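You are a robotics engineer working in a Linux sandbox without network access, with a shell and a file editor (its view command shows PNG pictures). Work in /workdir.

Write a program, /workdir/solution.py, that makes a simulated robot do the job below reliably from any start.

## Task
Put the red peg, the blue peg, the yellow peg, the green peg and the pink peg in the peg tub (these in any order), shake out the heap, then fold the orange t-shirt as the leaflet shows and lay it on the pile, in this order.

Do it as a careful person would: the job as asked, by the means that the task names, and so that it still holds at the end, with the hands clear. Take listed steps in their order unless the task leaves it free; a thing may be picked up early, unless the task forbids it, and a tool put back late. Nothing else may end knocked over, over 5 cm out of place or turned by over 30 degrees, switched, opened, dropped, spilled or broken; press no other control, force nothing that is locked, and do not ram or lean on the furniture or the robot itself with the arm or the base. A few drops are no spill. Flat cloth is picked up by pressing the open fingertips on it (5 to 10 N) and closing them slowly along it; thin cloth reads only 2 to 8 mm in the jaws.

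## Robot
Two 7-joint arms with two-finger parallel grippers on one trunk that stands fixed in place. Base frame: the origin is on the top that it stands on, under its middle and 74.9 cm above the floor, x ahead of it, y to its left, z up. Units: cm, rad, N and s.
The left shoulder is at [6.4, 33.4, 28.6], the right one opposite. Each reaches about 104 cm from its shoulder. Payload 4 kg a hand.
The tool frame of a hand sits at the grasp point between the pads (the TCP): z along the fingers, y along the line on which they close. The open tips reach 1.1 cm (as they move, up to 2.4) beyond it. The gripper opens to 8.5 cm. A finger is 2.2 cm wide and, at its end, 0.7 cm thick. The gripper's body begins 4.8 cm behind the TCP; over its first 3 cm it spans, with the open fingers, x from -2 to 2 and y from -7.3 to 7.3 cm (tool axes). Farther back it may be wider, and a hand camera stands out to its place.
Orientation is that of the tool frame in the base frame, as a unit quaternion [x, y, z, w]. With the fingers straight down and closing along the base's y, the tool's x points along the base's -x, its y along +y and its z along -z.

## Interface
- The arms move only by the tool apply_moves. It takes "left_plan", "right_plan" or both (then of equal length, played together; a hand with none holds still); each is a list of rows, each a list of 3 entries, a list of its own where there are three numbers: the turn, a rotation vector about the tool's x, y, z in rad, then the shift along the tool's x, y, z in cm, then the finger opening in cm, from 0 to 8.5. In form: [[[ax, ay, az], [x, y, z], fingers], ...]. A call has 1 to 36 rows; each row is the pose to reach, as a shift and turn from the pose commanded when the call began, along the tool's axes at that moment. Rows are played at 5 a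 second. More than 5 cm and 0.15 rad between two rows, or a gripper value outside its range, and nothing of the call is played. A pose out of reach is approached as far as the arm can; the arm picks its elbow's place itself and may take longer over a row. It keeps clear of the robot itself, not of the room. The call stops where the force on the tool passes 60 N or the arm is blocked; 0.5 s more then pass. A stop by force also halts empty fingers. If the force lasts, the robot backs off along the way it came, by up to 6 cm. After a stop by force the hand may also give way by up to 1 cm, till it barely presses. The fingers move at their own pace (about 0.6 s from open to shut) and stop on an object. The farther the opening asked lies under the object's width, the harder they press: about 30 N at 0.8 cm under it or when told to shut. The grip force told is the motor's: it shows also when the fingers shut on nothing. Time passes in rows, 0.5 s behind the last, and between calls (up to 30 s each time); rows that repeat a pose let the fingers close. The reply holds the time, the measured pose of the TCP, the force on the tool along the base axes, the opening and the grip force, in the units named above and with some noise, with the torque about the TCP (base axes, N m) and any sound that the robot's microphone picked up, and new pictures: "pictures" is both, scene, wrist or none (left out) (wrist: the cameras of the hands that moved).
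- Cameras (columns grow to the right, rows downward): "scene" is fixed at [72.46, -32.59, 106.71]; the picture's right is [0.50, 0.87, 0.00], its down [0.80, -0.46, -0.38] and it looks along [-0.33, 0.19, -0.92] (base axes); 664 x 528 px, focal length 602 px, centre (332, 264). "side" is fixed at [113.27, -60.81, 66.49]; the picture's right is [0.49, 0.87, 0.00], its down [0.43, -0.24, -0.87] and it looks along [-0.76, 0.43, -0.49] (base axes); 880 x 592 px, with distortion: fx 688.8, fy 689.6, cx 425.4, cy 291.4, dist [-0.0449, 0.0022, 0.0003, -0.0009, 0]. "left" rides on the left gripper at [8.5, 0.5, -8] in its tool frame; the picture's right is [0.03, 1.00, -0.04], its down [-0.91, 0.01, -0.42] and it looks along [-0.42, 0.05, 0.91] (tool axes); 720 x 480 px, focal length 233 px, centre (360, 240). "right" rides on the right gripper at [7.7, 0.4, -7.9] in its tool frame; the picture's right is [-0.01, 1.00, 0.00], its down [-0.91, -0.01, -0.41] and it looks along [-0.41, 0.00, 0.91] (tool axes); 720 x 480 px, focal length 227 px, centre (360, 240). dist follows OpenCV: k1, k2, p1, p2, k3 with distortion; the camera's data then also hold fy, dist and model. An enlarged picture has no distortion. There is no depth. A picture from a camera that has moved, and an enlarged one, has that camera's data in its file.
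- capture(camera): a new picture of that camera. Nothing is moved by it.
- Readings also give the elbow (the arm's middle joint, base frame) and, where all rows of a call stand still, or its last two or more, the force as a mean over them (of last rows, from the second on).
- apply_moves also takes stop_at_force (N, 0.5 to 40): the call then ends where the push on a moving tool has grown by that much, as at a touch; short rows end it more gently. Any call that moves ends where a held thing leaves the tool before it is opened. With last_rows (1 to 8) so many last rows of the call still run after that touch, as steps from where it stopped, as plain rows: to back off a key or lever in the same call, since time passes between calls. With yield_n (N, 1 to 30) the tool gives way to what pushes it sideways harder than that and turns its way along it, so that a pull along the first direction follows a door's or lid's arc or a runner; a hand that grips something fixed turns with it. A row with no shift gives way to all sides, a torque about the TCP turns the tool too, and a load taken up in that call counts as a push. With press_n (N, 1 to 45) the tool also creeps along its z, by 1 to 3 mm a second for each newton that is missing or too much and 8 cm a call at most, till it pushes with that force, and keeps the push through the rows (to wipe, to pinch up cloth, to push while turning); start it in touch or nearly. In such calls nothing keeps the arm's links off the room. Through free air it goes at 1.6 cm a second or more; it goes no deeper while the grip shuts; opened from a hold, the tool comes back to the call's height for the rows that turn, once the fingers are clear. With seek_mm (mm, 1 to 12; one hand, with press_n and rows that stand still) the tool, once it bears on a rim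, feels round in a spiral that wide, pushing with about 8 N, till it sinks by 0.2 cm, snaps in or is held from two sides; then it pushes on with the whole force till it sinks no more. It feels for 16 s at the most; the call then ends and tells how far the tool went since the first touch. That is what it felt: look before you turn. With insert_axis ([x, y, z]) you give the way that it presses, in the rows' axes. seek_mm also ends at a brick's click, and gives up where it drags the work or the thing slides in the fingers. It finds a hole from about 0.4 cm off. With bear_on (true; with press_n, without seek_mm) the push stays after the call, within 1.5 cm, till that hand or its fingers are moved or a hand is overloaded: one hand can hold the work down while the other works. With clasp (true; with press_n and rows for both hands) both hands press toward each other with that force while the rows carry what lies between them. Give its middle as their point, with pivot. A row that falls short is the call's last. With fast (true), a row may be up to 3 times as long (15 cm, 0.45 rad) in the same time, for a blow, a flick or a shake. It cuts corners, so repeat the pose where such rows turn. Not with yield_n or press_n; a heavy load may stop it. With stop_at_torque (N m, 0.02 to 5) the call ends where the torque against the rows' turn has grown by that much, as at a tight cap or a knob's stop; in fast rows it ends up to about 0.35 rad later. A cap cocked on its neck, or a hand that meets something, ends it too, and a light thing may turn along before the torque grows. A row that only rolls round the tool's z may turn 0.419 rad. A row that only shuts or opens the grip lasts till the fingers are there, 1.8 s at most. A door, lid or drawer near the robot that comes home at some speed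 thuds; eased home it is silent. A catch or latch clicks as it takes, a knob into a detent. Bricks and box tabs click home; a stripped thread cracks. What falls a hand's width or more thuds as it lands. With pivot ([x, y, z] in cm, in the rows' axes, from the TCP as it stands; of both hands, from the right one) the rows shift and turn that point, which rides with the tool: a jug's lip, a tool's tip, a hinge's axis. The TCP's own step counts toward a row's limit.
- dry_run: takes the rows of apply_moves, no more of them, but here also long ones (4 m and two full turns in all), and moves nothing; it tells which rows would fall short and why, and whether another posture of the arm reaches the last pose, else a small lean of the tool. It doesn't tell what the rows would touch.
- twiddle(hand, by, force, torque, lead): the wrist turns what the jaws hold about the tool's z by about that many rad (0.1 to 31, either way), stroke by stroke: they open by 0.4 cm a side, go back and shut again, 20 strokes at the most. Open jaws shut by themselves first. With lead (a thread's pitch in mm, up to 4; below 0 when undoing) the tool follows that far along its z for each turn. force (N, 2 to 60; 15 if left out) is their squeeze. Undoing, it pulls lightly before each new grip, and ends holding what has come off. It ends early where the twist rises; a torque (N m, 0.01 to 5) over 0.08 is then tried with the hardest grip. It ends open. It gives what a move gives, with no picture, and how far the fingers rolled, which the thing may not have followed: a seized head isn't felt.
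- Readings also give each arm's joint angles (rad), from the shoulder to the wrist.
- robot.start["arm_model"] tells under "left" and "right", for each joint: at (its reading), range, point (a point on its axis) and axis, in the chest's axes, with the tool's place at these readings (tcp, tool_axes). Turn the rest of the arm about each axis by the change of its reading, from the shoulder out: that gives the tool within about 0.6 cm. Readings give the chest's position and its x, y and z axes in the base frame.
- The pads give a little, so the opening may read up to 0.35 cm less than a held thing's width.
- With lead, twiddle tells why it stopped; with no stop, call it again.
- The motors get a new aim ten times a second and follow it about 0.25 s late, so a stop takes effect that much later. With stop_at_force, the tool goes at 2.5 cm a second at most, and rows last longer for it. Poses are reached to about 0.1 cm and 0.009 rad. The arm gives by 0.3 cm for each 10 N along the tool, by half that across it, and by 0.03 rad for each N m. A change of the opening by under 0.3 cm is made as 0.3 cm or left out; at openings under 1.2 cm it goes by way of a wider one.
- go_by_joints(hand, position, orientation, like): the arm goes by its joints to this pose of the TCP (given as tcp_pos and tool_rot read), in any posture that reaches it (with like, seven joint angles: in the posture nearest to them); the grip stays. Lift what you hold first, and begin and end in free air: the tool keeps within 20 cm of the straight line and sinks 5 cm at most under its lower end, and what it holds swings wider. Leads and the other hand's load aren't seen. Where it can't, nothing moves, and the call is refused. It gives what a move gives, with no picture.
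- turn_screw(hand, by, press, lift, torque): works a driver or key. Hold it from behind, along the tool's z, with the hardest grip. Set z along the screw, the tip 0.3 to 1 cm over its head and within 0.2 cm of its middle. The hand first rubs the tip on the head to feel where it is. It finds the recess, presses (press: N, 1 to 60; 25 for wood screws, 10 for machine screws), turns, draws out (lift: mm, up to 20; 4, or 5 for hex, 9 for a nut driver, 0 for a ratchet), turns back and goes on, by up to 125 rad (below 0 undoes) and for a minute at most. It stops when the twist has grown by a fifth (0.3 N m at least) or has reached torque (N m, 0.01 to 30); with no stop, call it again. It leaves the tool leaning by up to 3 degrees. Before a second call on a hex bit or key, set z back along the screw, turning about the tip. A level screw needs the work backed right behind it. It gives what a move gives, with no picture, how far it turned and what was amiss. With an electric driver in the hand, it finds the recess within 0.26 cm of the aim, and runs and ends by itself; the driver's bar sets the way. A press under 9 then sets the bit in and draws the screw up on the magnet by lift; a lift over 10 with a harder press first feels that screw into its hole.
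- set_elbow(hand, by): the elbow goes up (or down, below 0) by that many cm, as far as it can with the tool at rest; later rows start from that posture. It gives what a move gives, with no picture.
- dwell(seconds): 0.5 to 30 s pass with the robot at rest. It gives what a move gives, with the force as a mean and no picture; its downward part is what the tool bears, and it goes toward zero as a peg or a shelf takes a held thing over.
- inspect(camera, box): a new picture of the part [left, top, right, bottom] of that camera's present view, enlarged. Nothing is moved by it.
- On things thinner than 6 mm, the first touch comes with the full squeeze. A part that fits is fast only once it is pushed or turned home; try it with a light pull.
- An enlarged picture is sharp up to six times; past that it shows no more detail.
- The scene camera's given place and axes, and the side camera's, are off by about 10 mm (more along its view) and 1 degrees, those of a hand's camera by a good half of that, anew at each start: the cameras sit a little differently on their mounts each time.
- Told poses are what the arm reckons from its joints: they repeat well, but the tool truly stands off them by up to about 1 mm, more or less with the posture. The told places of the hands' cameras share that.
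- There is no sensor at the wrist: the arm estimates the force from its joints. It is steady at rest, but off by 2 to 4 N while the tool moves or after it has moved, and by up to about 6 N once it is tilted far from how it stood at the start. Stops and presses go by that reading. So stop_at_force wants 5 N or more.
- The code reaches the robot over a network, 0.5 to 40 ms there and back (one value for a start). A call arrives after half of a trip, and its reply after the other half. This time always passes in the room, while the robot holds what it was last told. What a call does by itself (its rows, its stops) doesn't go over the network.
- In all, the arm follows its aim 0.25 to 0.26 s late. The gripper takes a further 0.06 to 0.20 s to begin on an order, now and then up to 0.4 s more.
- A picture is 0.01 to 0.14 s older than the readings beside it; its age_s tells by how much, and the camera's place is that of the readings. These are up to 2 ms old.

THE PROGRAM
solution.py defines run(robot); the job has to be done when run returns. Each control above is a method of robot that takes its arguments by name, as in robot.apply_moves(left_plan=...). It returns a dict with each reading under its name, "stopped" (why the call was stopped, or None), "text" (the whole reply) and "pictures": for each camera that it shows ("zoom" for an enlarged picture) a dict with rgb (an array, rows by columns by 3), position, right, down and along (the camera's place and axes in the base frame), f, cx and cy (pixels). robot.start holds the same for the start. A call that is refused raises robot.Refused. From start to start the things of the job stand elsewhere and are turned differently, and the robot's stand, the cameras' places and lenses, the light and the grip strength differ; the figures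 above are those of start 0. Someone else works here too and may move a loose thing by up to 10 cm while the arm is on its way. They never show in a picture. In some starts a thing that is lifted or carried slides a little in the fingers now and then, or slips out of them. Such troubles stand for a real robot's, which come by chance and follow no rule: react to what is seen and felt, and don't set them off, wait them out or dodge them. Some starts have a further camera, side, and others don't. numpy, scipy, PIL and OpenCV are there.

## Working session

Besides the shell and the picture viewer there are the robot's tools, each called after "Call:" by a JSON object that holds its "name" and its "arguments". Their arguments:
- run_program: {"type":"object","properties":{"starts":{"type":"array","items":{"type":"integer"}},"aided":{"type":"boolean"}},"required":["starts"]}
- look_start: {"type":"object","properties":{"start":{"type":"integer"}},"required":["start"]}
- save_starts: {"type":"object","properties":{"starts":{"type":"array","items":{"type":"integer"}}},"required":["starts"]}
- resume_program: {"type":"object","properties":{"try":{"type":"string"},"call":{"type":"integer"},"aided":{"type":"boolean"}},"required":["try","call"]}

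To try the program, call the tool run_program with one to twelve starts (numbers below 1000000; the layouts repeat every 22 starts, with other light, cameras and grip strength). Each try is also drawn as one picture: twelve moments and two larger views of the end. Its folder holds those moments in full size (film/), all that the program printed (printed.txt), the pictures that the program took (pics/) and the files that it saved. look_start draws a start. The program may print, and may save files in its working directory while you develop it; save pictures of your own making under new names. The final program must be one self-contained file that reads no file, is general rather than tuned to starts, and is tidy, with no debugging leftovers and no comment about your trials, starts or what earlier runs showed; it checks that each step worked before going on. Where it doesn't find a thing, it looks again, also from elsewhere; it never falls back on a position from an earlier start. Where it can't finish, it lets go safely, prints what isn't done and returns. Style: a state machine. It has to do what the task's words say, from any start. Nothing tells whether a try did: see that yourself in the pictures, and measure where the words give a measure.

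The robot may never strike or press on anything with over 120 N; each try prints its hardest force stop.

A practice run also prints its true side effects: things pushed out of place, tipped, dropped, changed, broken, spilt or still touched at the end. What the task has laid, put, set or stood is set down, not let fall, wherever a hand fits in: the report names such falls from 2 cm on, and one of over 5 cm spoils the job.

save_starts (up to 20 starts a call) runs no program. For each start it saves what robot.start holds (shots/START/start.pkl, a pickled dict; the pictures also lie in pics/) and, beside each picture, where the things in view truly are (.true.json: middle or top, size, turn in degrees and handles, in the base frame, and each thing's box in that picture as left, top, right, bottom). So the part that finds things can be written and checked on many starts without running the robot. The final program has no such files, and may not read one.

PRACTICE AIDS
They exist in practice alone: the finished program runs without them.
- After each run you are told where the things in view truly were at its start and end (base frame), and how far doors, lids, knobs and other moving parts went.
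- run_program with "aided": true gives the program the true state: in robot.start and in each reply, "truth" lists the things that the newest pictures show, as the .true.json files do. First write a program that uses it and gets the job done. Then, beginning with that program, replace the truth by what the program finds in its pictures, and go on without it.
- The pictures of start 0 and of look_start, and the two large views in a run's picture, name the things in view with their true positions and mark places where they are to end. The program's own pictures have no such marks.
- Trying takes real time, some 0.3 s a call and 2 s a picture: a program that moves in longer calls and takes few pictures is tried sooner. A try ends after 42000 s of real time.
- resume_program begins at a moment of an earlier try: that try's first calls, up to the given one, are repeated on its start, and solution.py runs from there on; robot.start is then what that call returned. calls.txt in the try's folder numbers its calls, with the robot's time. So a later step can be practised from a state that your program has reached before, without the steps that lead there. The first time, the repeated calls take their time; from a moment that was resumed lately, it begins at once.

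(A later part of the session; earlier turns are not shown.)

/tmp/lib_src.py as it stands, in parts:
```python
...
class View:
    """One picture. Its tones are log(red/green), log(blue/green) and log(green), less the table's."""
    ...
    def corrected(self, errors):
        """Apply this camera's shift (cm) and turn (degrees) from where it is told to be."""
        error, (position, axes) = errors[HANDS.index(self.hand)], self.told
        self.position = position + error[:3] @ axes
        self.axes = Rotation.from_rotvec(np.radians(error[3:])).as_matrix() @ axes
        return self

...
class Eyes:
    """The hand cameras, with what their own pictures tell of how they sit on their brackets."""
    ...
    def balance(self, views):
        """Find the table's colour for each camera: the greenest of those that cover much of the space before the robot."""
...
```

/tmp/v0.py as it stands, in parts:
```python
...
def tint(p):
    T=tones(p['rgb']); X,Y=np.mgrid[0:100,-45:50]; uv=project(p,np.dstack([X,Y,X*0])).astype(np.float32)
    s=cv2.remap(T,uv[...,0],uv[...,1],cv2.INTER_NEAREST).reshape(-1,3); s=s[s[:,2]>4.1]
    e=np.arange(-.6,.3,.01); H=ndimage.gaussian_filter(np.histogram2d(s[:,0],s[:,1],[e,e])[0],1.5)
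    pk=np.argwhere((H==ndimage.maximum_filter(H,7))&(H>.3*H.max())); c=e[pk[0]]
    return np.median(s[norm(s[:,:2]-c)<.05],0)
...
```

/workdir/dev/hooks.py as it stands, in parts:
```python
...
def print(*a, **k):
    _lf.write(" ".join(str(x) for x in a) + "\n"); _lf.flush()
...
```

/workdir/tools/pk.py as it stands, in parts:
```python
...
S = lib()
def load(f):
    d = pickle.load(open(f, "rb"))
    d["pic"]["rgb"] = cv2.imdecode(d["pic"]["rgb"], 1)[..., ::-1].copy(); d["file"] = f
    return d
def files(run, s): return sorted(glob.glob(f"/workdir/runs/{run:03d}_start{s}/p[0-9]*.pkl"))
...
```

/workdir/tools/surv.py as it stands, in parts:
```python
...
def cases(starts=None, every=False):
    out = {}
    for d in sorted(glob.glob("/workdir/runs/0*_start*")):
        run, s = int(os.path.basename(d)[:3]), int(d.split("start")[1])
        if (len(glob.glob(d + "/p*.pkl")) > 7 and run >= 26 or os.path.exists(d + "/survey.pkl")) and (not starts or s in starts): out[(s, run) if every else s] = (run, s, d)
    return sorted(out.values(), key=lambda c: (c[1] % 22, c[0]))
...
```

View /workdir/view/a.png

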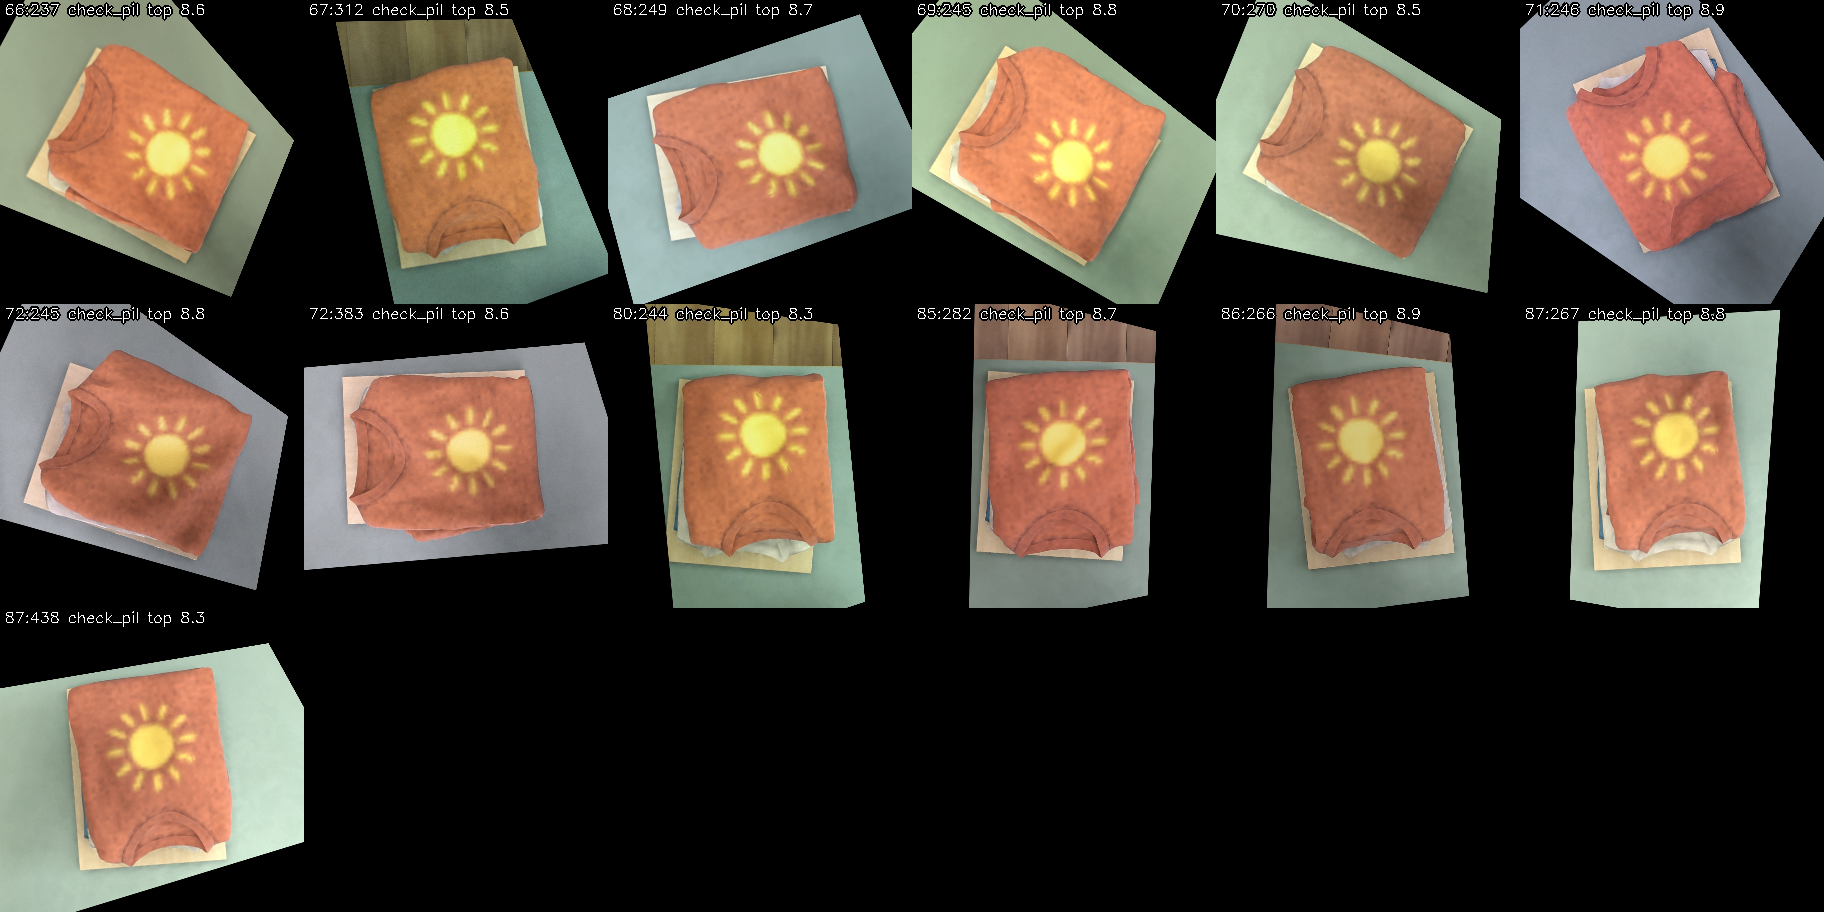

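```bash
cd /workdir && cat dev/src/25_room.py; cat runs/035_start61/log.txt | cut -c1-150 | grep -v '^ *c[0-9]' | head -20; cat tools/surv.py
```

```text
# ---------------------------------------------------------------- the things on the table

LEAFLET, LEAFLET_TOP, LEAFLET_RIDGE = (42.0, 19.3), 26.5, 3.7
PILE_BOARD, PILE, PILE_TOP, FULL_PILE_TOP = (26.0, 21.0), (22.9, 18.9), 5.1, 9.5
PEG_BOARD, BOARD_TOP = (32.0, 17.0), 0.9
TUB, TUB_FLOOR, TUB_TOP = (14.0, 11.0), 1.3, 4.5
PEG_LENGTH, PEG_TOP = 7.4, 1.2
# Each peg's hue, and by how much its colour stands out at the least.
PEG_COLOURS = {"red": (-3, 0.3), "pink": (27, 0.17), "blue": (130, 0.33), "green": (-148, 0.3), "yellow": (-84, 0.16)}
POSTS = ((0.0, 0.0), (6.0, 33.0), (6.0, -33.0))


def fit_rectangle(grid, inside, outside, size, angles):
    """The frame in which a rectangle best covers `inside` and is ringed by `outside`, and how well."""
    cells = np.rint(np.asarray(size)[::-1] / grid.cell / 2 - 0.5).astype(int) * 2 + 1
    wider = cells + 2 * round(2.0 / grid.cell)
    maps = np.dstack([inside, outside]).astype(np.float32)
    fits = []
    for angle in angles:
        turn = cv2.getRotationMatrix2D(tuple(grid.middle[::-1]), -math.degrees(angle - grid.frame.angle), 1)
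        turned = cv2.warpAffine(maps, turn, grid.shape[::-1])
        core, whole = (cv2.boxFilter(turned, -1, tuple(map(int, n)), normalize=False, borderType=cv2.BORDER_CONSTANT)
                       for n in (cells, wider))
        score = core[..., 0] / cells.prod() + 0.5 * (whole - core)[..., 1] / (wider.prod() - cells.prod())
        best = np.argwhere(score >= score.max() - 1e-3)
        best = best[norm(best - best[0]) * grid.cell < 4].mean(0)
        fits.append((Frame(Frame(grid.frame.origin, angle).world((best - grid.middle) * grid.cell), angle),
                     score.max() / 1.5))
    return max(fits, key=lambda fit: fit[1])


class Room:
    """The table and what stands on it."""

    def __init__(self):
        self.grid = Grid(Frame(np.array([45.0, 0.0]), 0.0), (190, 190), 1.0)
        self.table = -0.4
        self.top = np.ones(self.grid.shape, bool)
        self.bare = self.top
        self.leaflet = self.pile = self.board = self.tub = self.heap = None
        self.supposed = {}
        self.update()

    def survey(self, views):
        """Find the table's top, and each thing by the patch of the top that it hides in every view."""
        grid = self.grid

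        def share(test, height):
            tones = [view.sample(xyz(grid.xy, self.table + height)) for view in views]
            return sum(test(t) * is_lit(t) for t in tones) / np.maximum(sum(is_lit(t) for t in tones), 1)

        green = share(is_table, 0.0)
        parts = grid.blobs(grid.opened(green > 0.55, 2.0), 150)
        if not parts:
            return False
        joined = grid.blobs((grid.depth(np.any(parts, 0)) > -7) | grid.opened(green > 0.2, 2.0), 150)[0]
        self.top = grid.box(*grid.rectangle(np.any(parts, 0) & joined))
        self.bare = grid.opened(green > 0, 1.5) & self.top
        hidden = self.top & ~self.bare
        orange = hidden & (share(lambda tones: redness(tones) > 0.3, 2.0) > 0.7)
        heaps = grid.blobs(orange_cells(grid, share(redness, 2.0) * orange), 60)
        self.heap = grid.xy[heaps[0]].mean(0) if heaps else None
        pale, heap = share(is_pale, 3.5), heaps[0] if heaps else 0
        looks = {PEG_BOARD: 1 - 0.25 * pale, PILE_BOARD: 0.75 + 0.25 * pale, LEAFLET: 0.75 + 0.25 * pale}

        def explain(left, sizes):
            choices = [(0.0, {})]
            for size in sizes:
                frame, score = fit_rectangle(grid, left * looks[size], self.bare, size, np.radians(np.arange(0, 180, 4)))
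                if score > 0.6:
                    rest, frames = explain(left * ~grid.box(frame, size), sizes - {size})
                    choices.append((score + rest, {size: frame, **frames}))
            return max(choices, key=lambda choice: choice[0])

        self.board, self.pile, self.leaflet = map(explain(hidden * (1 - 0.5 * heap), set(looks))[1].get, looks)
        if self.leaflet and heaps:
            self.leaflet = self._fit_leaflet(views)
        if self.board:
            ends = [Frame(self.board.world((s * 10.0, 0)), self.board.angle + math.pi / 2) for s in (1, -1)]
            self.tub = max(ends, key=lambda end: pale[grid.box(end, TUB)].mean())
        self.update()
        return all(thing is not None for thing in (self.leaflet, self.pile, self.board, self.heap))

    def _fit_leaflet(self, views):
        """The frame, facing the heap, in which the table shows just outside the leaflet's edges and not within them."""
        edges = []
        for grown in (-0.5, 1.0):
            half = np.divide(LEAFLET, 2) + grown
            gable = np.array([(0, -half[1], 0), (0, LEAFLET_RIDGE, LEAFLET_TOP + grown), (0, half[1], 0)])
            near, far = (gable + (end * half[0], 0, self.table) for end in (-1, 1))
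            edges.extend(np.linspace(np.r_[near, near[:2], far[:2]], np.r_[far, near[1:], far[1:]], 12).reshape(-1, 3))
        edges, weights = np.array(edges), np.repeat([1.0, -1.0], len(edges) // 2)
        best = replace(self.leaflet, angle=self.leaflet.angle + math.pi * (self.leaflet.local(self.heap)[1] > 0))
        for step in (2.0, 0.6):
            frames = [Frame(best.world((u * step, v * step)), best.angle + deg(1.5 * turn * step))
                      for u, v, turn in itertools.product(range(-4, 5), range(-4, 5), range(-2, 3))]
            points = np.array([xyz(frame.world(edges[:, :2]), edges[:, 2]) for frame in frames])
            best = frames[np.argmin(sum(is_table(view.sample(points)) @ weights for view in views)
                                    + [0.1 * norm(frame.origin - self.leaflet.origin) for frame in frames])]
        return best

    @contextmanager
    def as_if(self, **frames):
        """Plan as if the pile, the board or the tub stood in these frames, or were not there where one is None."""
        before, self.supposed = self.supposed, {**self.supposed, **frames}
        self.update()
        try:
            yield
        finally:
            self.supposed = before
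            self.update()

    def update(self):
        """Work out the heights of things, the distances from them and the space left for cloth."""
        grid = self.grid
        pile, board, tub = (self.supposed.get(name, getattr(self, name)) for name in ("pile", "board", "tub"))
        self.floor = np.zeros(grid.shape)
        if board:
            self.floor[grid.box(board, PEG_BOARD)] = BOARD_TOP
        self.heights = np.zeros(grid.shape)
        if pile:
            self.heights[grid.box(pile, PILE_BOARD)] = BOARD_TOP
            self.heights[grid.box(pile, PILE)] = FULL_PILE_TOP
        if tub:
            self.heights[grid.box(tub, TUB)] = TUB_TOP
        if self.leaflet:
            side, half = self.leaflet.local(grid.xy)[..., 1], LEAFLET[1] / 2 + 1
            roof = np.interp(side, [-half, LEAFLET_RIDGE - 1, LEAFLET_RIDGE + 1, half], [1, LEAFLET_TOP, LEAFLET_TOP, 1])
            self.heights = np.where(grid.box(self.leaflet, np.add(LEAFLET, 1)), roof, self.heights)
        posts = np.min([norm(grid.xy - post) for post in POSTS], 0)
        self.clear = np.minimum(grid.depth(self.heights == 0), posts - 6.0)
        self.inland = grid.depth(self.top)
        self.levels = np.array([h for h in np.arange(2.0, LEAFLET_TOP + 1, 2.5) if (self.heights >= h).any()])
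        self.gaps = np.dstack([np.zeros(grid.shape + (0,))] + [over(grid.depth(self.heights < h), 0.5) for h in self.levels])

    def distance(self, points):
        """How far points are from the things on the table and from the trunk."""
        rise = over(points[..., 2:] - self.table - self.levels)
        things = np.hypot(self.grid.at(self.gaps, points), rise).min(-1, initial=99.0)
        return np.minimum(things, norm(points[..., :2]) - np.where(points[..., 2] < 14, 5.5, 3.5))

    def surface(self, xy):
        """The height of what cloth would lie on at these places."""
        tops = ((self.board, PEG_BOARD, BOARD_TOP), (self.pile, PILE_BOARD, BOARD_TOP), (self.pile, PILE, PILE_TOP))
        return self.table + np.max([top * (np.abs(frame.local(xy)) < np.add(size, 0.4) / 2).all(-1) for frame, size, top in tops], 0)

    def highest(self, xy, within):
        """The height of the tallest thing near any of these places."""
        near = self.grid.at(self.gaps, xy).reshape(-1, len(self.levels) or 1).min(0, initial=99.0) < within
        return self.table + max([0.0, *self.levels[near[:len(self.levels)]]])


def find_pile(view, room, near):
    """The pile's frame, pointing to its collar; None if it does not show."""
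    def cream_patches(grid):
        tones = view.sample(xyz(grid.xy, room.table + PILE_TOP - 0.8))
        cream = is_pale(tones) & (tones[..., 2] > -0.25) & room.grid.at(room.inland > -6, grid.xy)
        return tones, cream, grid.blobs(grid.opened(grid.closed(cream, 0.5), 3.0), 200)

    wide, fits = Grid(near, (90, 90), 0.5), []
    taken = wide.box(room.leaflet, LEAFLET) | wide.box(room.board, PEG_BOARD)
    for patch in cream_patches(wide)[2]:
        grid = Grid(Frame(wide.xy[patch].mean(0), 0.0), (44, 44), 0.25)
        tones, cream, _ = cream_patches(grid)
        cream &= norm(tones[..., :2] - np.nanmedian(tones[wide.at(patch, grid.xy)], 0)[:2]) < 0.06
        frame = grid.frame
        for turns in (np.arange(-90, 90, 6), np.arange(-4, 5)):
            frame, score = fit_rectangle(grid, cream, ~cream, np.subtract(PILE, 1.2), frame.angle + np.radians(turns))
        shade = cv2.morphologyEx(cv2.GaussianBlur(np.nan_to_num(tones[..., 2]), (0, 0), 1.5), cv2.MORPH_BLACKHAT,
                                 np.ones((17, 17), np.uint8))
        if score > 0.75 and wide.area(patch) < 750 and wide.area(patch & taken) < 100:
            fits.append((score, max((replace(frame, angle=frame.angle + a) for a in (0, math.pi)),
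                                    key=lambda f: shade[grid.box(replace(f, origin=f.world((6.5, 0))), (7, 11))].mean())))
    return max(fits, key=lambda fit: fit[0], default=(0, None))[1]


def find_tub(view, room):
    """The tub's frame, along its longer side; None if it does not show."""
    grid = Grid(room.tub, (40, 40), 0.2)
    tones = view.sample(xyz(grid.xy, room.table + TUB_TOP))
    wood = ~is_table(tones) & is_lit(tones) & grid.box(room.board, PEG_BOARD) & ~grid.box(room.tub, TUB)
    if grid.area(wood) < 20:
        return None
    steel = is_pale(tones) & is_lit(tones) & (tones[..., 1] > np.percentile(tones[wood, 1], 30) + 0.11)
    steel = ndimage.binary_fill_holes(grid.closed(grid.opened(steel, 0.25), 0.8))
    unsure = ~steel & (~is_lit(tones) | (hue_and_strength(tones)[1] > 0.45))
    frame = room.tub
    for turns in (np.arange(-90, 90, 6), np.arange(-4, 5)):
        frame, score = fit_rectangle(grid, steel + 0.6 * unsure, ~steel, TUB, frame.angle + np.radians(turns))
    return frame if score > 0.8 else None


def find_board(view, room, frame):
    """The peg board's frame, which is about the given one; None if it does not show."""
    for cell, size, turns in ((0.5, (76, 76), np.arange(-90, 90, 5)), (0.2, (44, 30), np.arange(-4, 4.1, 0.5))):
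        grid = Grid(frame, size, cell)
        tones = view.sample(xyz(grid.xy, room.table + BOARD_TOP))
        wood = grid.closed(grid.opened(~is_table(tones) & (tones[..., 2] > -0.45), 0.5), 1.0)
        wood &= ~grid.box(room.leaflet, LEAFLET) & ~grid.box(room.pile, PILE_BOARD)
        unsure = is_pale(tones) | ~room.grid.at(room.top, grid.xy)
        frame, score = fit_rectangle(grid, wood * (1 - 0.15 * unsure), ~wood | unsure, PEG_BOARD, frame.angle + np.radians(turns))
    return frame if score > 0.75 else None


@dataclass
class Peg:
    colour: str
    frame: Frame
    foot: float
    length: float


def find_pegs(view, room, grid):
    """The best match outside the tub for each peg: a narrow patch that has more of its colour than what is round it."""
    tones = view.sample(xyz(grid.xy, room.table + 1.3))
    colours = np.nan_to_num(tones[..., :2] - WHITE).astype(np.float32)
    usable = (tones[..., 2] + np.maximum(over(tones[..., 0]), tones[..., 1]) > -0.75) & (room.grid.at(room.inland, grid.xy) > -2)
    usable &= ~grid.box(room.leaflet, LEAFLET) & ~grid.box(room.tub, TUB) & (norm(grid.xy - room.heap) > 14)
    wood = colours[usable & grid.box(room.board, PEG_BOARD)]
    wood = np.median(wood, 0) if len(wood) * grid.cell ** 2 > 40 else np.zeros(2)
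    disc = cv2.getStructuringElement(cv2.MORPH_ELLIPSE, (round(1.8 / grid.cell) * 2 + 1,) * 2)
    found = []
    for colour, (hue, least) in PEG_COLOURS.items():
        rise = cv2.morphologyEx(over(colours @ along(deg(hue)), over(wood @ along(deg(hue)))), cv2.MORPH_TOPHAT, disc)
        rise *= usable & (unit(colours) @ along(deg(hue)) > 0.7)
        for patch in grid.blobs(grid.closed(rise > 0.6 * least, 0.4), 2.5):
            peak = np.percentile(rise[patch], 85)
            blob = grid.blobs(grid.closed(patch & (rise > 0.45 * peak), 0.4), 0)[0]
            frame, size = grid.rectangle(blob)
            tone = np.median(colours[patch & (rise >= peak)], 0)
            off = abs(wrap(angle_of(tone) - deg(hue)))
            fits = 3.5 < size[0] < 9.8 and 0.8 < size[1] < 3.6 and room.grid.at(room.top, frame.origin)
            if fits and peak > least and off < deg(30):
                spread = grid.xy[blob] - grid.xy[blob].mean(0)
                frame.angle = float(angle_of(np.linalg.eigh(spread.T @ spread)[1][:, 1]))
                frame.origin = frame.world((0, frame.local(grid.xy[grid.convex(blob)].mean(0))[1]))
                levels = room.surface(frame.world([(-3, 0), (0, 0), (3, 0)]))
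                foot = float(max(levels[1], levels[::2].mean()))
                scale = (view.position[2] - foot - 0.6 * PEG_TOP) / (view.position[2] - room.table - 1.3)
                frame.origin = view.position[:2] + (frame.origin - view.position[:2]) * scale
                doubt = abs(size[0] - PEG_LENGTH) + 5 * off + 2 * abs(math.log(norm(tone) / (0.42 if colour == "pink" else 0.75)))
                found.append((doubt, Peg(colour, frame, foot, size[0])))
    pegs = {}
    for _, peg in sorted(found, key=lambda match: match[0]):
        if peg.colour not in pegs and all((np.abs(p.frame.local(peg.frame.origin)) > (3, 1)).any() for p in pegs.values()):
            pegs[peg.colour] = peg
    return pegs


def peg_grip(peg, others, room):
    """Where along a peg to grip it, how wide, and from what level, so that the fingers come down on nothing else."""
    grips = []
    for shift, opening in itertools.product(np.arange(-3.0, 3.1, 0.75), (4.0, 3.0)):
        beside = np.linspace(0.9, opening / 2 + 1.0, 4)
        fingers = peg.frame.world(list(itertools.product(shift + np.array([-1.4, 0, 1.4]), np.r_[beside, -beside])))
        level = max(peg.foot, room.surface(fingers).max())
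        things = [(room.tub, TUB)] + [(other.frame, (PEG_LENGTH, 1.9)) for other in others]
        blocked = sum((np.abs(frame.local(fingers)) < np.divide(size, 2)).all(-1).sum() for frame, size in things)
        blocked += 3 * over(10.5, norm(peg.frame.world((shift, 0)) - POSTS).min())
        grips.append((4 * (level - peg.foot) + 0.5 * abs(shift) + 0.6 * (opening < 4) + 0.7 * blocked, shift, opening, level))
    return min(grips)[1:]


== survey t=0 c0
   room {'table': -0.4, 'leaflet': ([-14.9, 18.0], 86), 'pile': ([37.6, 47.0], 12), 'board': ([28.2, -17.4], 176), 'tub': ([38.2, -18.1], 266), 'heap'
== touch_table t=23.3 c11
   room {'table': np.float64(0.040297561372274804), 'leaflet': ([-14.9, 18.0], 86), 'pile': ([37.6, 47.0], 12), 'board': ([28.2, -17.4], 176), 'tub': 
== study_pile t=35.8 c16
   room {'table': np.float64(0.040297561372274804), 'leaflet': ([-14.9, 18.0], 86), 'pile': ([37.6, 45.8], 193), 'board': ([28.2, -17.4], 176), 'tub':
== choose_peg t=42.9 c19
== choose_peg t=49.8 c22
== choose_peg t=51.5 c24
== choose_peg t=53.4 c26
== choose_peg t=55.2 c28
== stop t=57.4 c30
== clear_hands t=57.4 c30
Not done: put the pegs in the tub; shake out the heap; fold the t-shirt; lay it neatly on the pile
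END t=63.6 real=63 cpu=6
"""survey check on all runs"""
from pk import *
import math
def err(f, t):
    if f is None or t is None: return "None"
    c = t.get("centre") or t.get("top"); return f"{S.norm(f.origin - c[:2]):4.1f} {((math.degrees(f.angle) - t['yaw']) + 45) % 90 - 45:3.0f}"
def cases(starts=None, every=False):
    out = {}
    for d in sorted(glob.glob("/workdir/runs/0*_start*")):
        run, s = int(os.path.basename(d)[:3]), int(d.split("start")[1])
        if (len(glob.glob(d + "/p*.pkl")) > 7 and run >= 26 or os.path.exists(d + "/survey.pkl")) and (not starts or s in starts): out[(s, run) if every else s] = (run, s, d)
    return sorted(out.values(), key=lambda c: (c[1] % 22, c[0]))
def get(run, s, d):
    c = f"/tmp/surv_{run}_{s}.pkl"
    if run >= 26:
        ds = [load(f) for f in files(run, s)[:8]]; truth = ds[-1]["truth"]; mem = ds[6]["mem"]
        views = [S.View(x["pic"], x["hand"]).corrected(mem["error"]) for x in ds[:6]]; e = S.Eyes(None); e.balance(views); print([(e.tint[h] - mem["tint"][h])[:2].round(2).tolist() for h in S.HANDS], end=" "); return views, truth
    L = pickle.load(open(d + "/survey.pkl", "rb")); truth = {}; views = []; tint = {}
    for a, b in L:
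        rep = a if isinstance(a, dict) else b
        for x in rep["truth"]: truth[x["name"]] = x
        for h, p in rep["pictures"].items():
            if h in S.HANDS and len(views) < 6: views.append(S.View(p, h))
    e = S.Eyes(None); e.balance(views); e.calibrate(views); return views, truth
if __name__ == "__main__":
  for run, s, d in cases(list(map(int, sys.argv[1:])), os.environ.get("ALL")):
    views, truth = get(run, s, d)
    r = S.Room(); ok = r.survey(views)
    print(s, run, ok, "leaflet", err(r.leaflet, truth.get("folding leaflet")), "pile", err(r.pile, truth.get("folded cream t-shirt")), "board", err(r.board, truth.get("peg board")), "tub", err(r.tub, truth.get("peg tub")), flush=True)
```

```bash
cd /workdir && cat tools/raw.py tools/pk.py; ls runs/035_start61 runs/035_start61/pics | head -50
```

```text
import sys; sys.path.insert(0,'/workdir/tools')
from pk import *
ims=[]; run=int(sys.argv[1]); W=int(os.environ.get('W',450))
for a in sys.argv[2:]:
    r,s,c=([run]+list(map(int,a.split(':'))))[-3:]
    d=load(f'/workdir/runs/{r:03d}_start{s}/p{c:03d}.pkl'); i=d['pic']['rgb']; im=cv2.resize(i,(W,W*i.shape[0]//i.shape[1]),interpolation=cv2.INTER_AREA); label(im,a); ims.append(im)
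sheet(ims,'/workdir/view/a.png',int(os.environ.get('N',4)))
"""helpers to load saved pictures of runs"""
import sys, glob, pickle, types, os
import numpy as np, cv2
def lib():
    src = "".join(open(f).read() for f in sorted(glob.glob("/workdir/dev/src/*.py")))
    open("/tmp/lib_src.py", "w").write(src)
    m = types.ModuleType("sol"); sys.modules["sol"] = m
    exec(compile(src, "/tmp/lib_src.py", "exec"), m.__dict__)
    return m
S = lib()
def load(f):
    d = pickle.load(open(f, "rb"))
    d["pic"]["rgb"] = cv2.imdecode(d["pic"]["rgb"], 1)[..., ::-1].copy(); d["file"] = f
    return d
def files(run, s): return sorted(glob.glob(f"/workdir/runs/{run:03d}_start{s}/p[0-9]*.pkl"))
def un(v): return S.Frame(v[1], v[2]) if isinstance(v, tuple) and len(v) == 3 and isinstance(v[0], str) and v[0] == "F" else v
def room(d):
    r = S.Room(); m = d["mem"]
    for k, v in m["room"].items(): setattr(r, k, un(v))
    n = r.grid.shape[0] * r.grid.shape[1]
    r.top = np.unpackbits(m["top"])[:n].reshape(r.grid.shape) > 0; r.bare = np.unpackbits(m["bare"])[:n].reshape(r.grid.shape) > 0
    r.update(); return r
def view(d):
    if d["zoom"] and "raw" not in d:
        p = view(load(d["file"][:-7] + f"{int(d['file'][-7:-4]) - 1:03d}.pkl")); z = S.View(d["pic"], d["hand"]).corrected(d["mem"]["error"])
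        return z.balanced_like(p, S.xyz(S.Frame(np.mean(d["mem"]["job"]["laid"], 0), 0.0).corners((40, 40)), d["mem"]["room"]["table"]))
    return S.View(d["pic"], d["hand"]).balanced(d["mem"]["tint"][d["hand"]]).corrected(d["mem"]["error"])
def ortho(d, centre, size, cell, z, v=None):
    """top view: +x up, +y left"""
    v = v or view(d); g = S.Grid(S.Frame(np.array(centre[:2], float), np.pi), size, cell)
    im = cv2.remap(v.rgb, v.pixels(S.xyz(g.xy, z)), None, cv2.INTER_AREA if False else cv2.INTER_LINEAR)
    px = lambda p: tuple(int(round(c)) for c in g.index(np.array(p[:2], float))[::-1])
    return im, px
def sheet(ims, path, cols=4):
    h = max(i.shape[0] for i in ims); w = max(i.shape[1] for i in ims); rows = -(-len(ims) // cols)
    o = np.zeros((rows * h, min(cols, len(ims)) * w, 3), np.uint8)
    for k, i in enumerate(ims):
        if i.ndim == 2: i = np.dstack([i] * 3)
        o[k // cols * h:k // cols * h + i.shape[0], k % cols * w:k % cols * w + i.shape[1]] = i
    cv2.imwrite(path, o[..., ::-1]); print(path, o.shape)
def label(im, t, at=(4, 14), c=(255, 255, 255)):
    cv2.putText(im, t, at, 0, 0.5, (0, 0, 0), 3); cv2.putText(im, t, at, 0, 0.5, c, 1)
def marks(im, px, d):
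    t = d["truth"].get("orange t-shirt")
    if t:
        for k, c in enumerate(t["own_corners"]): cv2.circle(im, px(c), 4, (0, 0, 255) if k < 2 else (0, 160, 0), 1); label(im, "HhCc"[k], px(c))
        cv2.circle(im, px(t["neck"]), 4, (0, 0, 0), 1); label(im, "N", px(t["neck"]))
def shirt(d):
    v = view(d); r = room(d)
    c = (v.position + v.axes[2] * (r.table - v.position[2]) / v.axes[2][2])[:2]
    t = d["truth"].get("orange t-shirt"); c = np.mean(d["mem"]["job"]["laid"], 0)
    return S.Shirt(v, r, S.Grid(S.Frame(np.array(c[:2], float), 0.0), (76, 76), 0.125))
def zooms(run, s): return [d for d in map(load, files(run, s)) if d["zoom"]]
runs/035_start61:
calls.txt
film
film.png
log.txt
p004.pkl
p005.pkl
p007.pkl
p008.pkl
p010.pkl
p011.pkl
p019.pkl
p022.pkl
p024.pkl
p026.pkl
p028.pkl
p030.pkl
pics
printed.txt
solution.py

runs/035_start61/pics:
000_left.json
000_left.png
000_right.json
000_right.png
000_scene.json
000_scene.png
000_side.json
000_side.png
006_left.json
006_left.png
007_right.json
007_right.png
009_left.json
009_left.png
010_right.json
010_right.png
013_left.json
013_left.png
014_right.json
014_right.png
025_right.json
025_right.png
029_left.json
029_left.png
031_left.json
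031_left.png
034_left.json
034_left.png
```

```bash
cd /workdir && grep room runs/035_start61/log.txt | cut -c1-260; python3 tools/raw.py 35 61:4 61:5 61:7 61:8 61:10 61:11 61:19 61:22
```

```text
   room {'table': -0.4, 'leaflet': ([-14.9, 18.0], 86), 'pile': ([37.6, 47.0], 12), 'board': ([28.2, -17.4], 176), 'tub': ([38.2, -18.1], 266), 'heap': array([15.90930233, 17.77906977])}
   room {'table': np.float64(0.040297561372274804), 'leaflet': ([-14.9, 18.0], 86), 'pile': ([37.6, 47.0], 12), 'board': ([28.2, -17.4], 176), 'tub': ([38.2, -18.1], 266), 'heap': array([15.90930233, 17.77906977])}
   room {'table': np.float64(0.040297561372274804), 'leaflet': ([-14.9, 18.0], 86), 'pile': ([37.6, 45.8], 193), 'board': ([28.2, -17.4], 176), 'tub': ([38.2, -18.1], 266), 'heap': array([15.90930233, 17.77906977])}
/workdir/view/a.png (600, 1800, 3)
```

View /workdir/view/a.png

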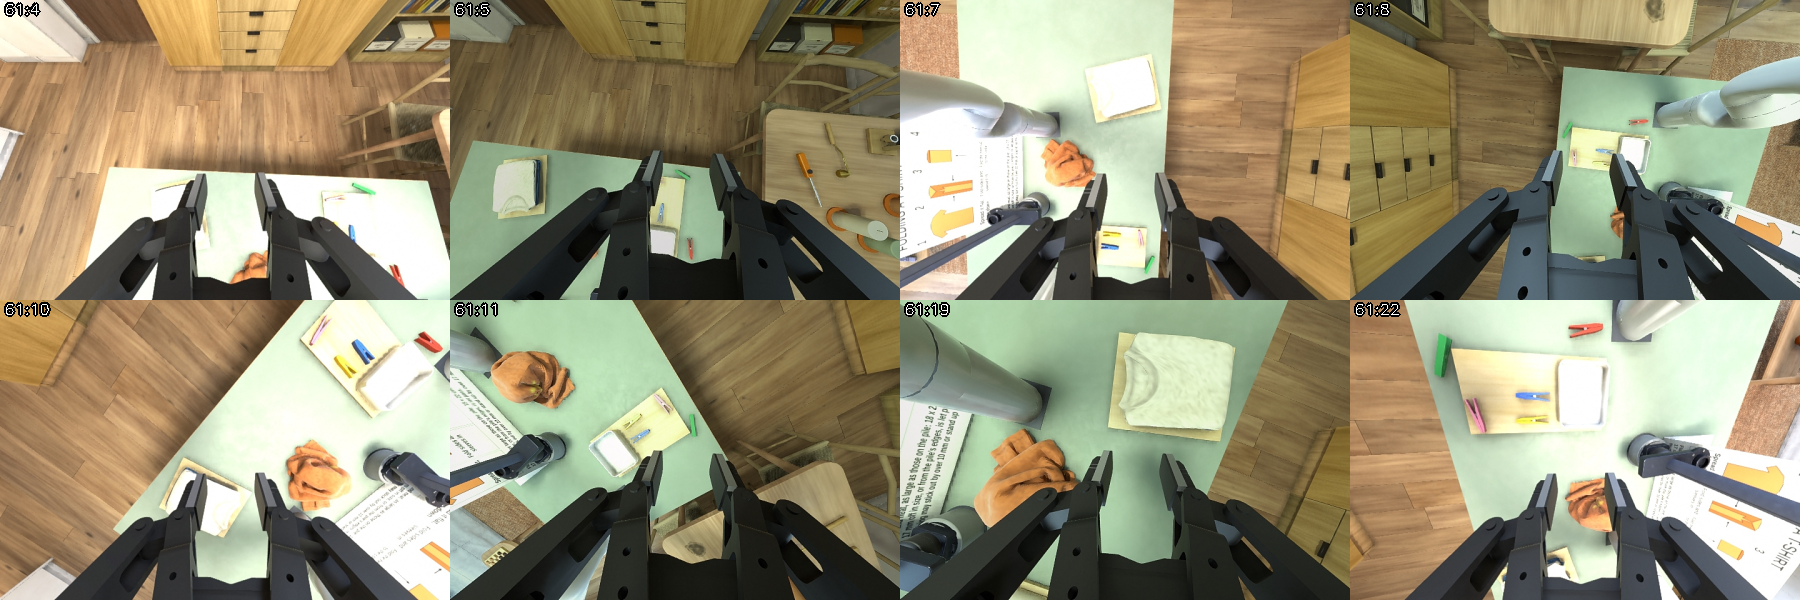

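```bash
cd /workdir/tools && cat > expo.py <<'E'
from pk import *
from surv import cases
rows=[]
for run,s,d in cases():
    if run<26: continue
    ds=[load(f) for f in files(run,s)[:8]]; mem=ds[6]["mem"]
    views=[S.View(x["pic"],x["hand"]).corrected(mem["error"]) for x in ds[:6]]; e=S.Eyes(None); e.balance(views)
    rows.append((s,[[int(np.exp(v.tint[2])-4) for v in views if v.hand==h] for h in S.HANDS]))
for s,r in sorted(rows,key=lambda r:-np.max(np.mean(r[1],1)))[:22]: print(s,r)
print(len(rows), np.percentile([np.mean(r[1],1) for r in rows],[0,10,50,90,100]))
E
python3 expo.py; cat ../dev/src/30_shirt.py | head -120
```

```text
5 [[193, 177, 170], [204, 236, 235]]
61 [[177, 243, 247], [172, 202, 215]]
45 [[215, 173, 213], [180, 218, 233]]
87 [[198, 177, 163], [225, 210, 192]]
15 [[151, 159, 144], [182, 209, 206]]
40 [[216, 193, 181], [176, 189, 175]]
4 [[215, 199, 171], [182, 192, 184]]
11 [[206, 204, 162], [153, 176, 169]]
39 [[189, 184, 195], [152, 135, 157]]
28 [[201, 200, 165], [145, 170, 158]]
0 [[196, 205, 163], [163, 192, 198]]
35 [[208, 197, 159], [153, 164, 178]]
17 [[181, 163, 172], [180, 189, 192]]
37 [[158, 164, 153], [187, 183, 189]]
3 [[201, 197, 159], [156, 184, 188]]
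70 [[169, 146, 138], [172, 196, 188]]
51 [[182, 197, 170], [172, 198, 186]]
86 [[198, 176, 182], [167, 189, 173]]
59 [[192, 193, 168], [166, 182, 199]]
23 [[198, 169, 185], [178, 183, 184]]
69 [[165, 170, 150], [154, 183, 200]]
24 [[199, 184, 153], [149, 158, 154]]
52 [128.66666667 142.33333333 166.5        189.13333333 225.        ]
# ---------------------------------------------------------------- the shirt

# The flat shirt in its own frame: from the middle of the hem toward the collar, and to the left.
HEM, ARMPIT, LOWER_CUFF, CUFF, SHOULDER_TIP, NECK = (
    np.array(p) for p in ((0, 15.6), (25.3, 15.6), (24.2, 18.3), (33.3, 23.0), (37.8, 15.4), (41.8, 5.4)))
MIRROR = np.array([1.0, -1.0])
HALF_OUTLINE = np.array([HEM, ARMPIT, LOWER_CUFF, CUFF, SHOULDER_TIP, (39.8, 9.0), NECK, (40.3, 2.0)])
OUTLINE = np.concatenate([HALF_OUTLINE, HALF_OUTLINE[::-1] * MIRROR])
BODY = np.array([HEM, SHOULDER_TIP, SHOULDER_TIP * MIRROR, HEM * MIRROR])
DIAGONAL = 51.0


def walk(polygon, step):
    """Points at even steps round a polygon, and the way inward from each."""
    closed = np.r_[polygon, polygon[:1]]
    gone = np.r_[0, np.cumsum(norm(np.diff(closed, axis=0)))]
    points = np.stack([np.interp(np.arange(0, gone[-1], step), gone, c) for c in closed.T], -1)
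    forward = unit(np.roll(points, -1, 0) - np.roll(points, 1, 0))
    return points, across(forward) * np.sign((across(points) * forward).sum())


RIM, RIM_INWARD = walk(OUTLINE, 1.0)
RIM_STITCHED = (RIM[:, 0] < 0.1) | (np.abs(RIM[:, 1]) > LOWER_CUFF[1]) & (RIM[:, 0] < CUFF[0])


@dataclass
class Spot:
    """A place to pinch the cloth, and the way into the cloth from there."""
    at: np.ndarray
    inward: np.ndarray
    opening: float = 4.2
    slack: float = deg(90)
    thickness: float = 0.0      # how high the pressed cloth holds the fingers
    scoop: float = 0.0          # how far the hand leans for the outer finger to get under a thick edge
    least: float = 0.0          # how thick the pinch has to be to hold all layers

    @property
    def bite(self):
        """Where the fingers meet."""
        return self.at + 0.3 * self.opening * self.inward


class Shirt:
    """The shirt as it lies in one view."""

    def __init__(self, view, room, grid, height=0.5):
        self.grid = grid
        self.tones = view.sample(xyz(grid.xy, room.table + height))
        allowed = room.grid.at((room.heights <= FULL_PILE_TOP) & (room.inland > -0.5), grid.xy)
        if room.leaflet:
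            allowed &= ~grid.box(room.leaflet, np.subtract(LEAFLET, 3))
        orange = grid.opened(orange_cells(grid, redness(self.tones) * allowed), 0.3)
        parts = grid.blobs(grid.closed(orange, 0.5), 60)
        self.found = bool(parts)
        if self.found:
            redder, bluer, lighter = cv2.split(self.tones - np.nanmedian(self.tones[parts[0]], 0))
            yellow = (redder < -0.15) & (bluer < -0.12) & (lighter > 0.2) & (self.tones[..., 1] < -0.18)
            self.sun = yellow & allowed & grid.closed(parts[0], 4.0)
            self.mask = ndimage.binary_fill_holes(grid.blobs(grid.closed(parts[0] | self.sun, 0.5), 60)[0])
            self.points, self.face_up = grid.xy[self.mask], grid.area(self.sun) > 3
            self.centre, self.area = self.points.mean(0), grid.area(self.mask)
            edge = cv2.findContours(self.mask.astype(np.uint8), cv2.RETR_EXTERNAL, cv2.CHAIN_APPROX_NONE)[0][0]
            self.outline = grid.place(edge[:, 0, ::-1])

    def stitching(self, points, inward):
        """How clearly a line of stitches runs beside the outline at each of its points, from 0 to 1."""
        depths, beside = np.arange(0.5, 2.5, 0.1), np.arange(-1.5, 1.6, 0.25)
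        patch = points[:, None, None] + depths[:, None, None] * inward[:, None, None] + beside[:, None] * across(inward)[:, None, None]
        light = ndimage.uniform_filter1d(np.nan_to_num(self.grid.at(self.tones[..., 2], patch)).mean(2), 3, 0, mode="wrap")
        groove = np.minimum(light[:, :-8], light[:, 8:]) - light[:, 4:-4]
        return np.clip((groove.max(1) - 0.025) / 0.035, 0, 1) * (np.ptp(light, axis=1) < 0.22)

    def match(self):
        """The frame in which the flat shirt's rim follows the most of this outline, and how well at each point."""
        points, inward = walk(ndimage.gaussian_filter1d(self.outline, 3, 0, mode="wrap"), 1.0)
        stitched, grid = self.stitching(points, inward), Grid(Frame(self.centre, 0.0), (90, 90), 0.5)
        nearest = cKDTree(points).query(grid.xy)[1]
        angle = (angle_of(inward[::3])[:, None] - angle_of(RIM_INWARD)).ravel()

        def turned(local):
            return local[..., :1] * along(angle)[:, None] + local[..., 1:] * across(along(angle))[:, None]

        origin = np.repeat(points[::3], len(RIM), 0) - turned(np.tile(RIM, (len(points[::3]), 1))[:, None])[:, 0]
        for spread, count in ((1.5, 300), (1.2, 100), (1.0, 30), (0.9, 10), (0.9, 1)):
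            arm = turned(RIM)
            near = grid.at(nearest, origin[:, None] + arm)
            gap = points[near] - origin[:, None] - arm
            follows = np.exp(-0.5 * (norm(gap) / spread) ** 2) * over((inward[near] * turned(RIM_INWARD)).sum(-1)) ** 4
            astray = norm(origin + 21 * along(angle) - self.centre)
            score = (follows * np.where(RIM_STITCHED, 0.5 + 1.5 * stitched[near], 1 - 0.6 * stitched[near])).sum(1) - astray
            best = np.argsort(-score)[:count]
            normal, weight = inward[near[best]], follows[best]
            slopes = np.dstack([normal, (across(arm[best]) * normal).sum(-1)])
            step = np.linalg.solve(np.einsum("hn,hni,hnj->hij", weight, slopes, slopes) + np.eye(3),
                                   np.einsum("hn,hni->hi", weight * (gap[best] * normal).sum(-1), slopes)[..., None])[..., 0]
            origin, angle = origin[best] + step[:, :2], angle[best] + step[:, 2]
        return Frame(origin[0], float(angle[0])), weight[0]

    def spot(self, point, inset=1.6):
        """A pinch a little way in from a point of the outline."""
        inward = unit(self.points[norm(self.points - point) < 5].mean(0) - point)
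        return Spot(point + inset * inward, inward)

    def farthest(self, point):
        return self.outline[np.argmax(norm(self.outline - point))]

    def nearest(self, point):
        return self.outline[np.argmin(norm(self.outline - point))]

    def collar(self, frame):
        """The two tips of the collar, in the shirt's frame."""
        local = frame.local(self.outline)
        return np.array([local[np.argmax(local[:, 0] - 0.05 * (local[:, 1] - side * NECK[1]) ** 2)] for side in (1, -1)])

    def sleeves(self, frame):
        """How far the shorter sleeve stands out from the body."""
        local = frame.local(self.outline)
        left = local[local[:, 0] > LOWER_CUFF[0], 1]
        return min(left.max(initial=0.0), -left.min(initial=0.0)) - ARMPIT[1]
```

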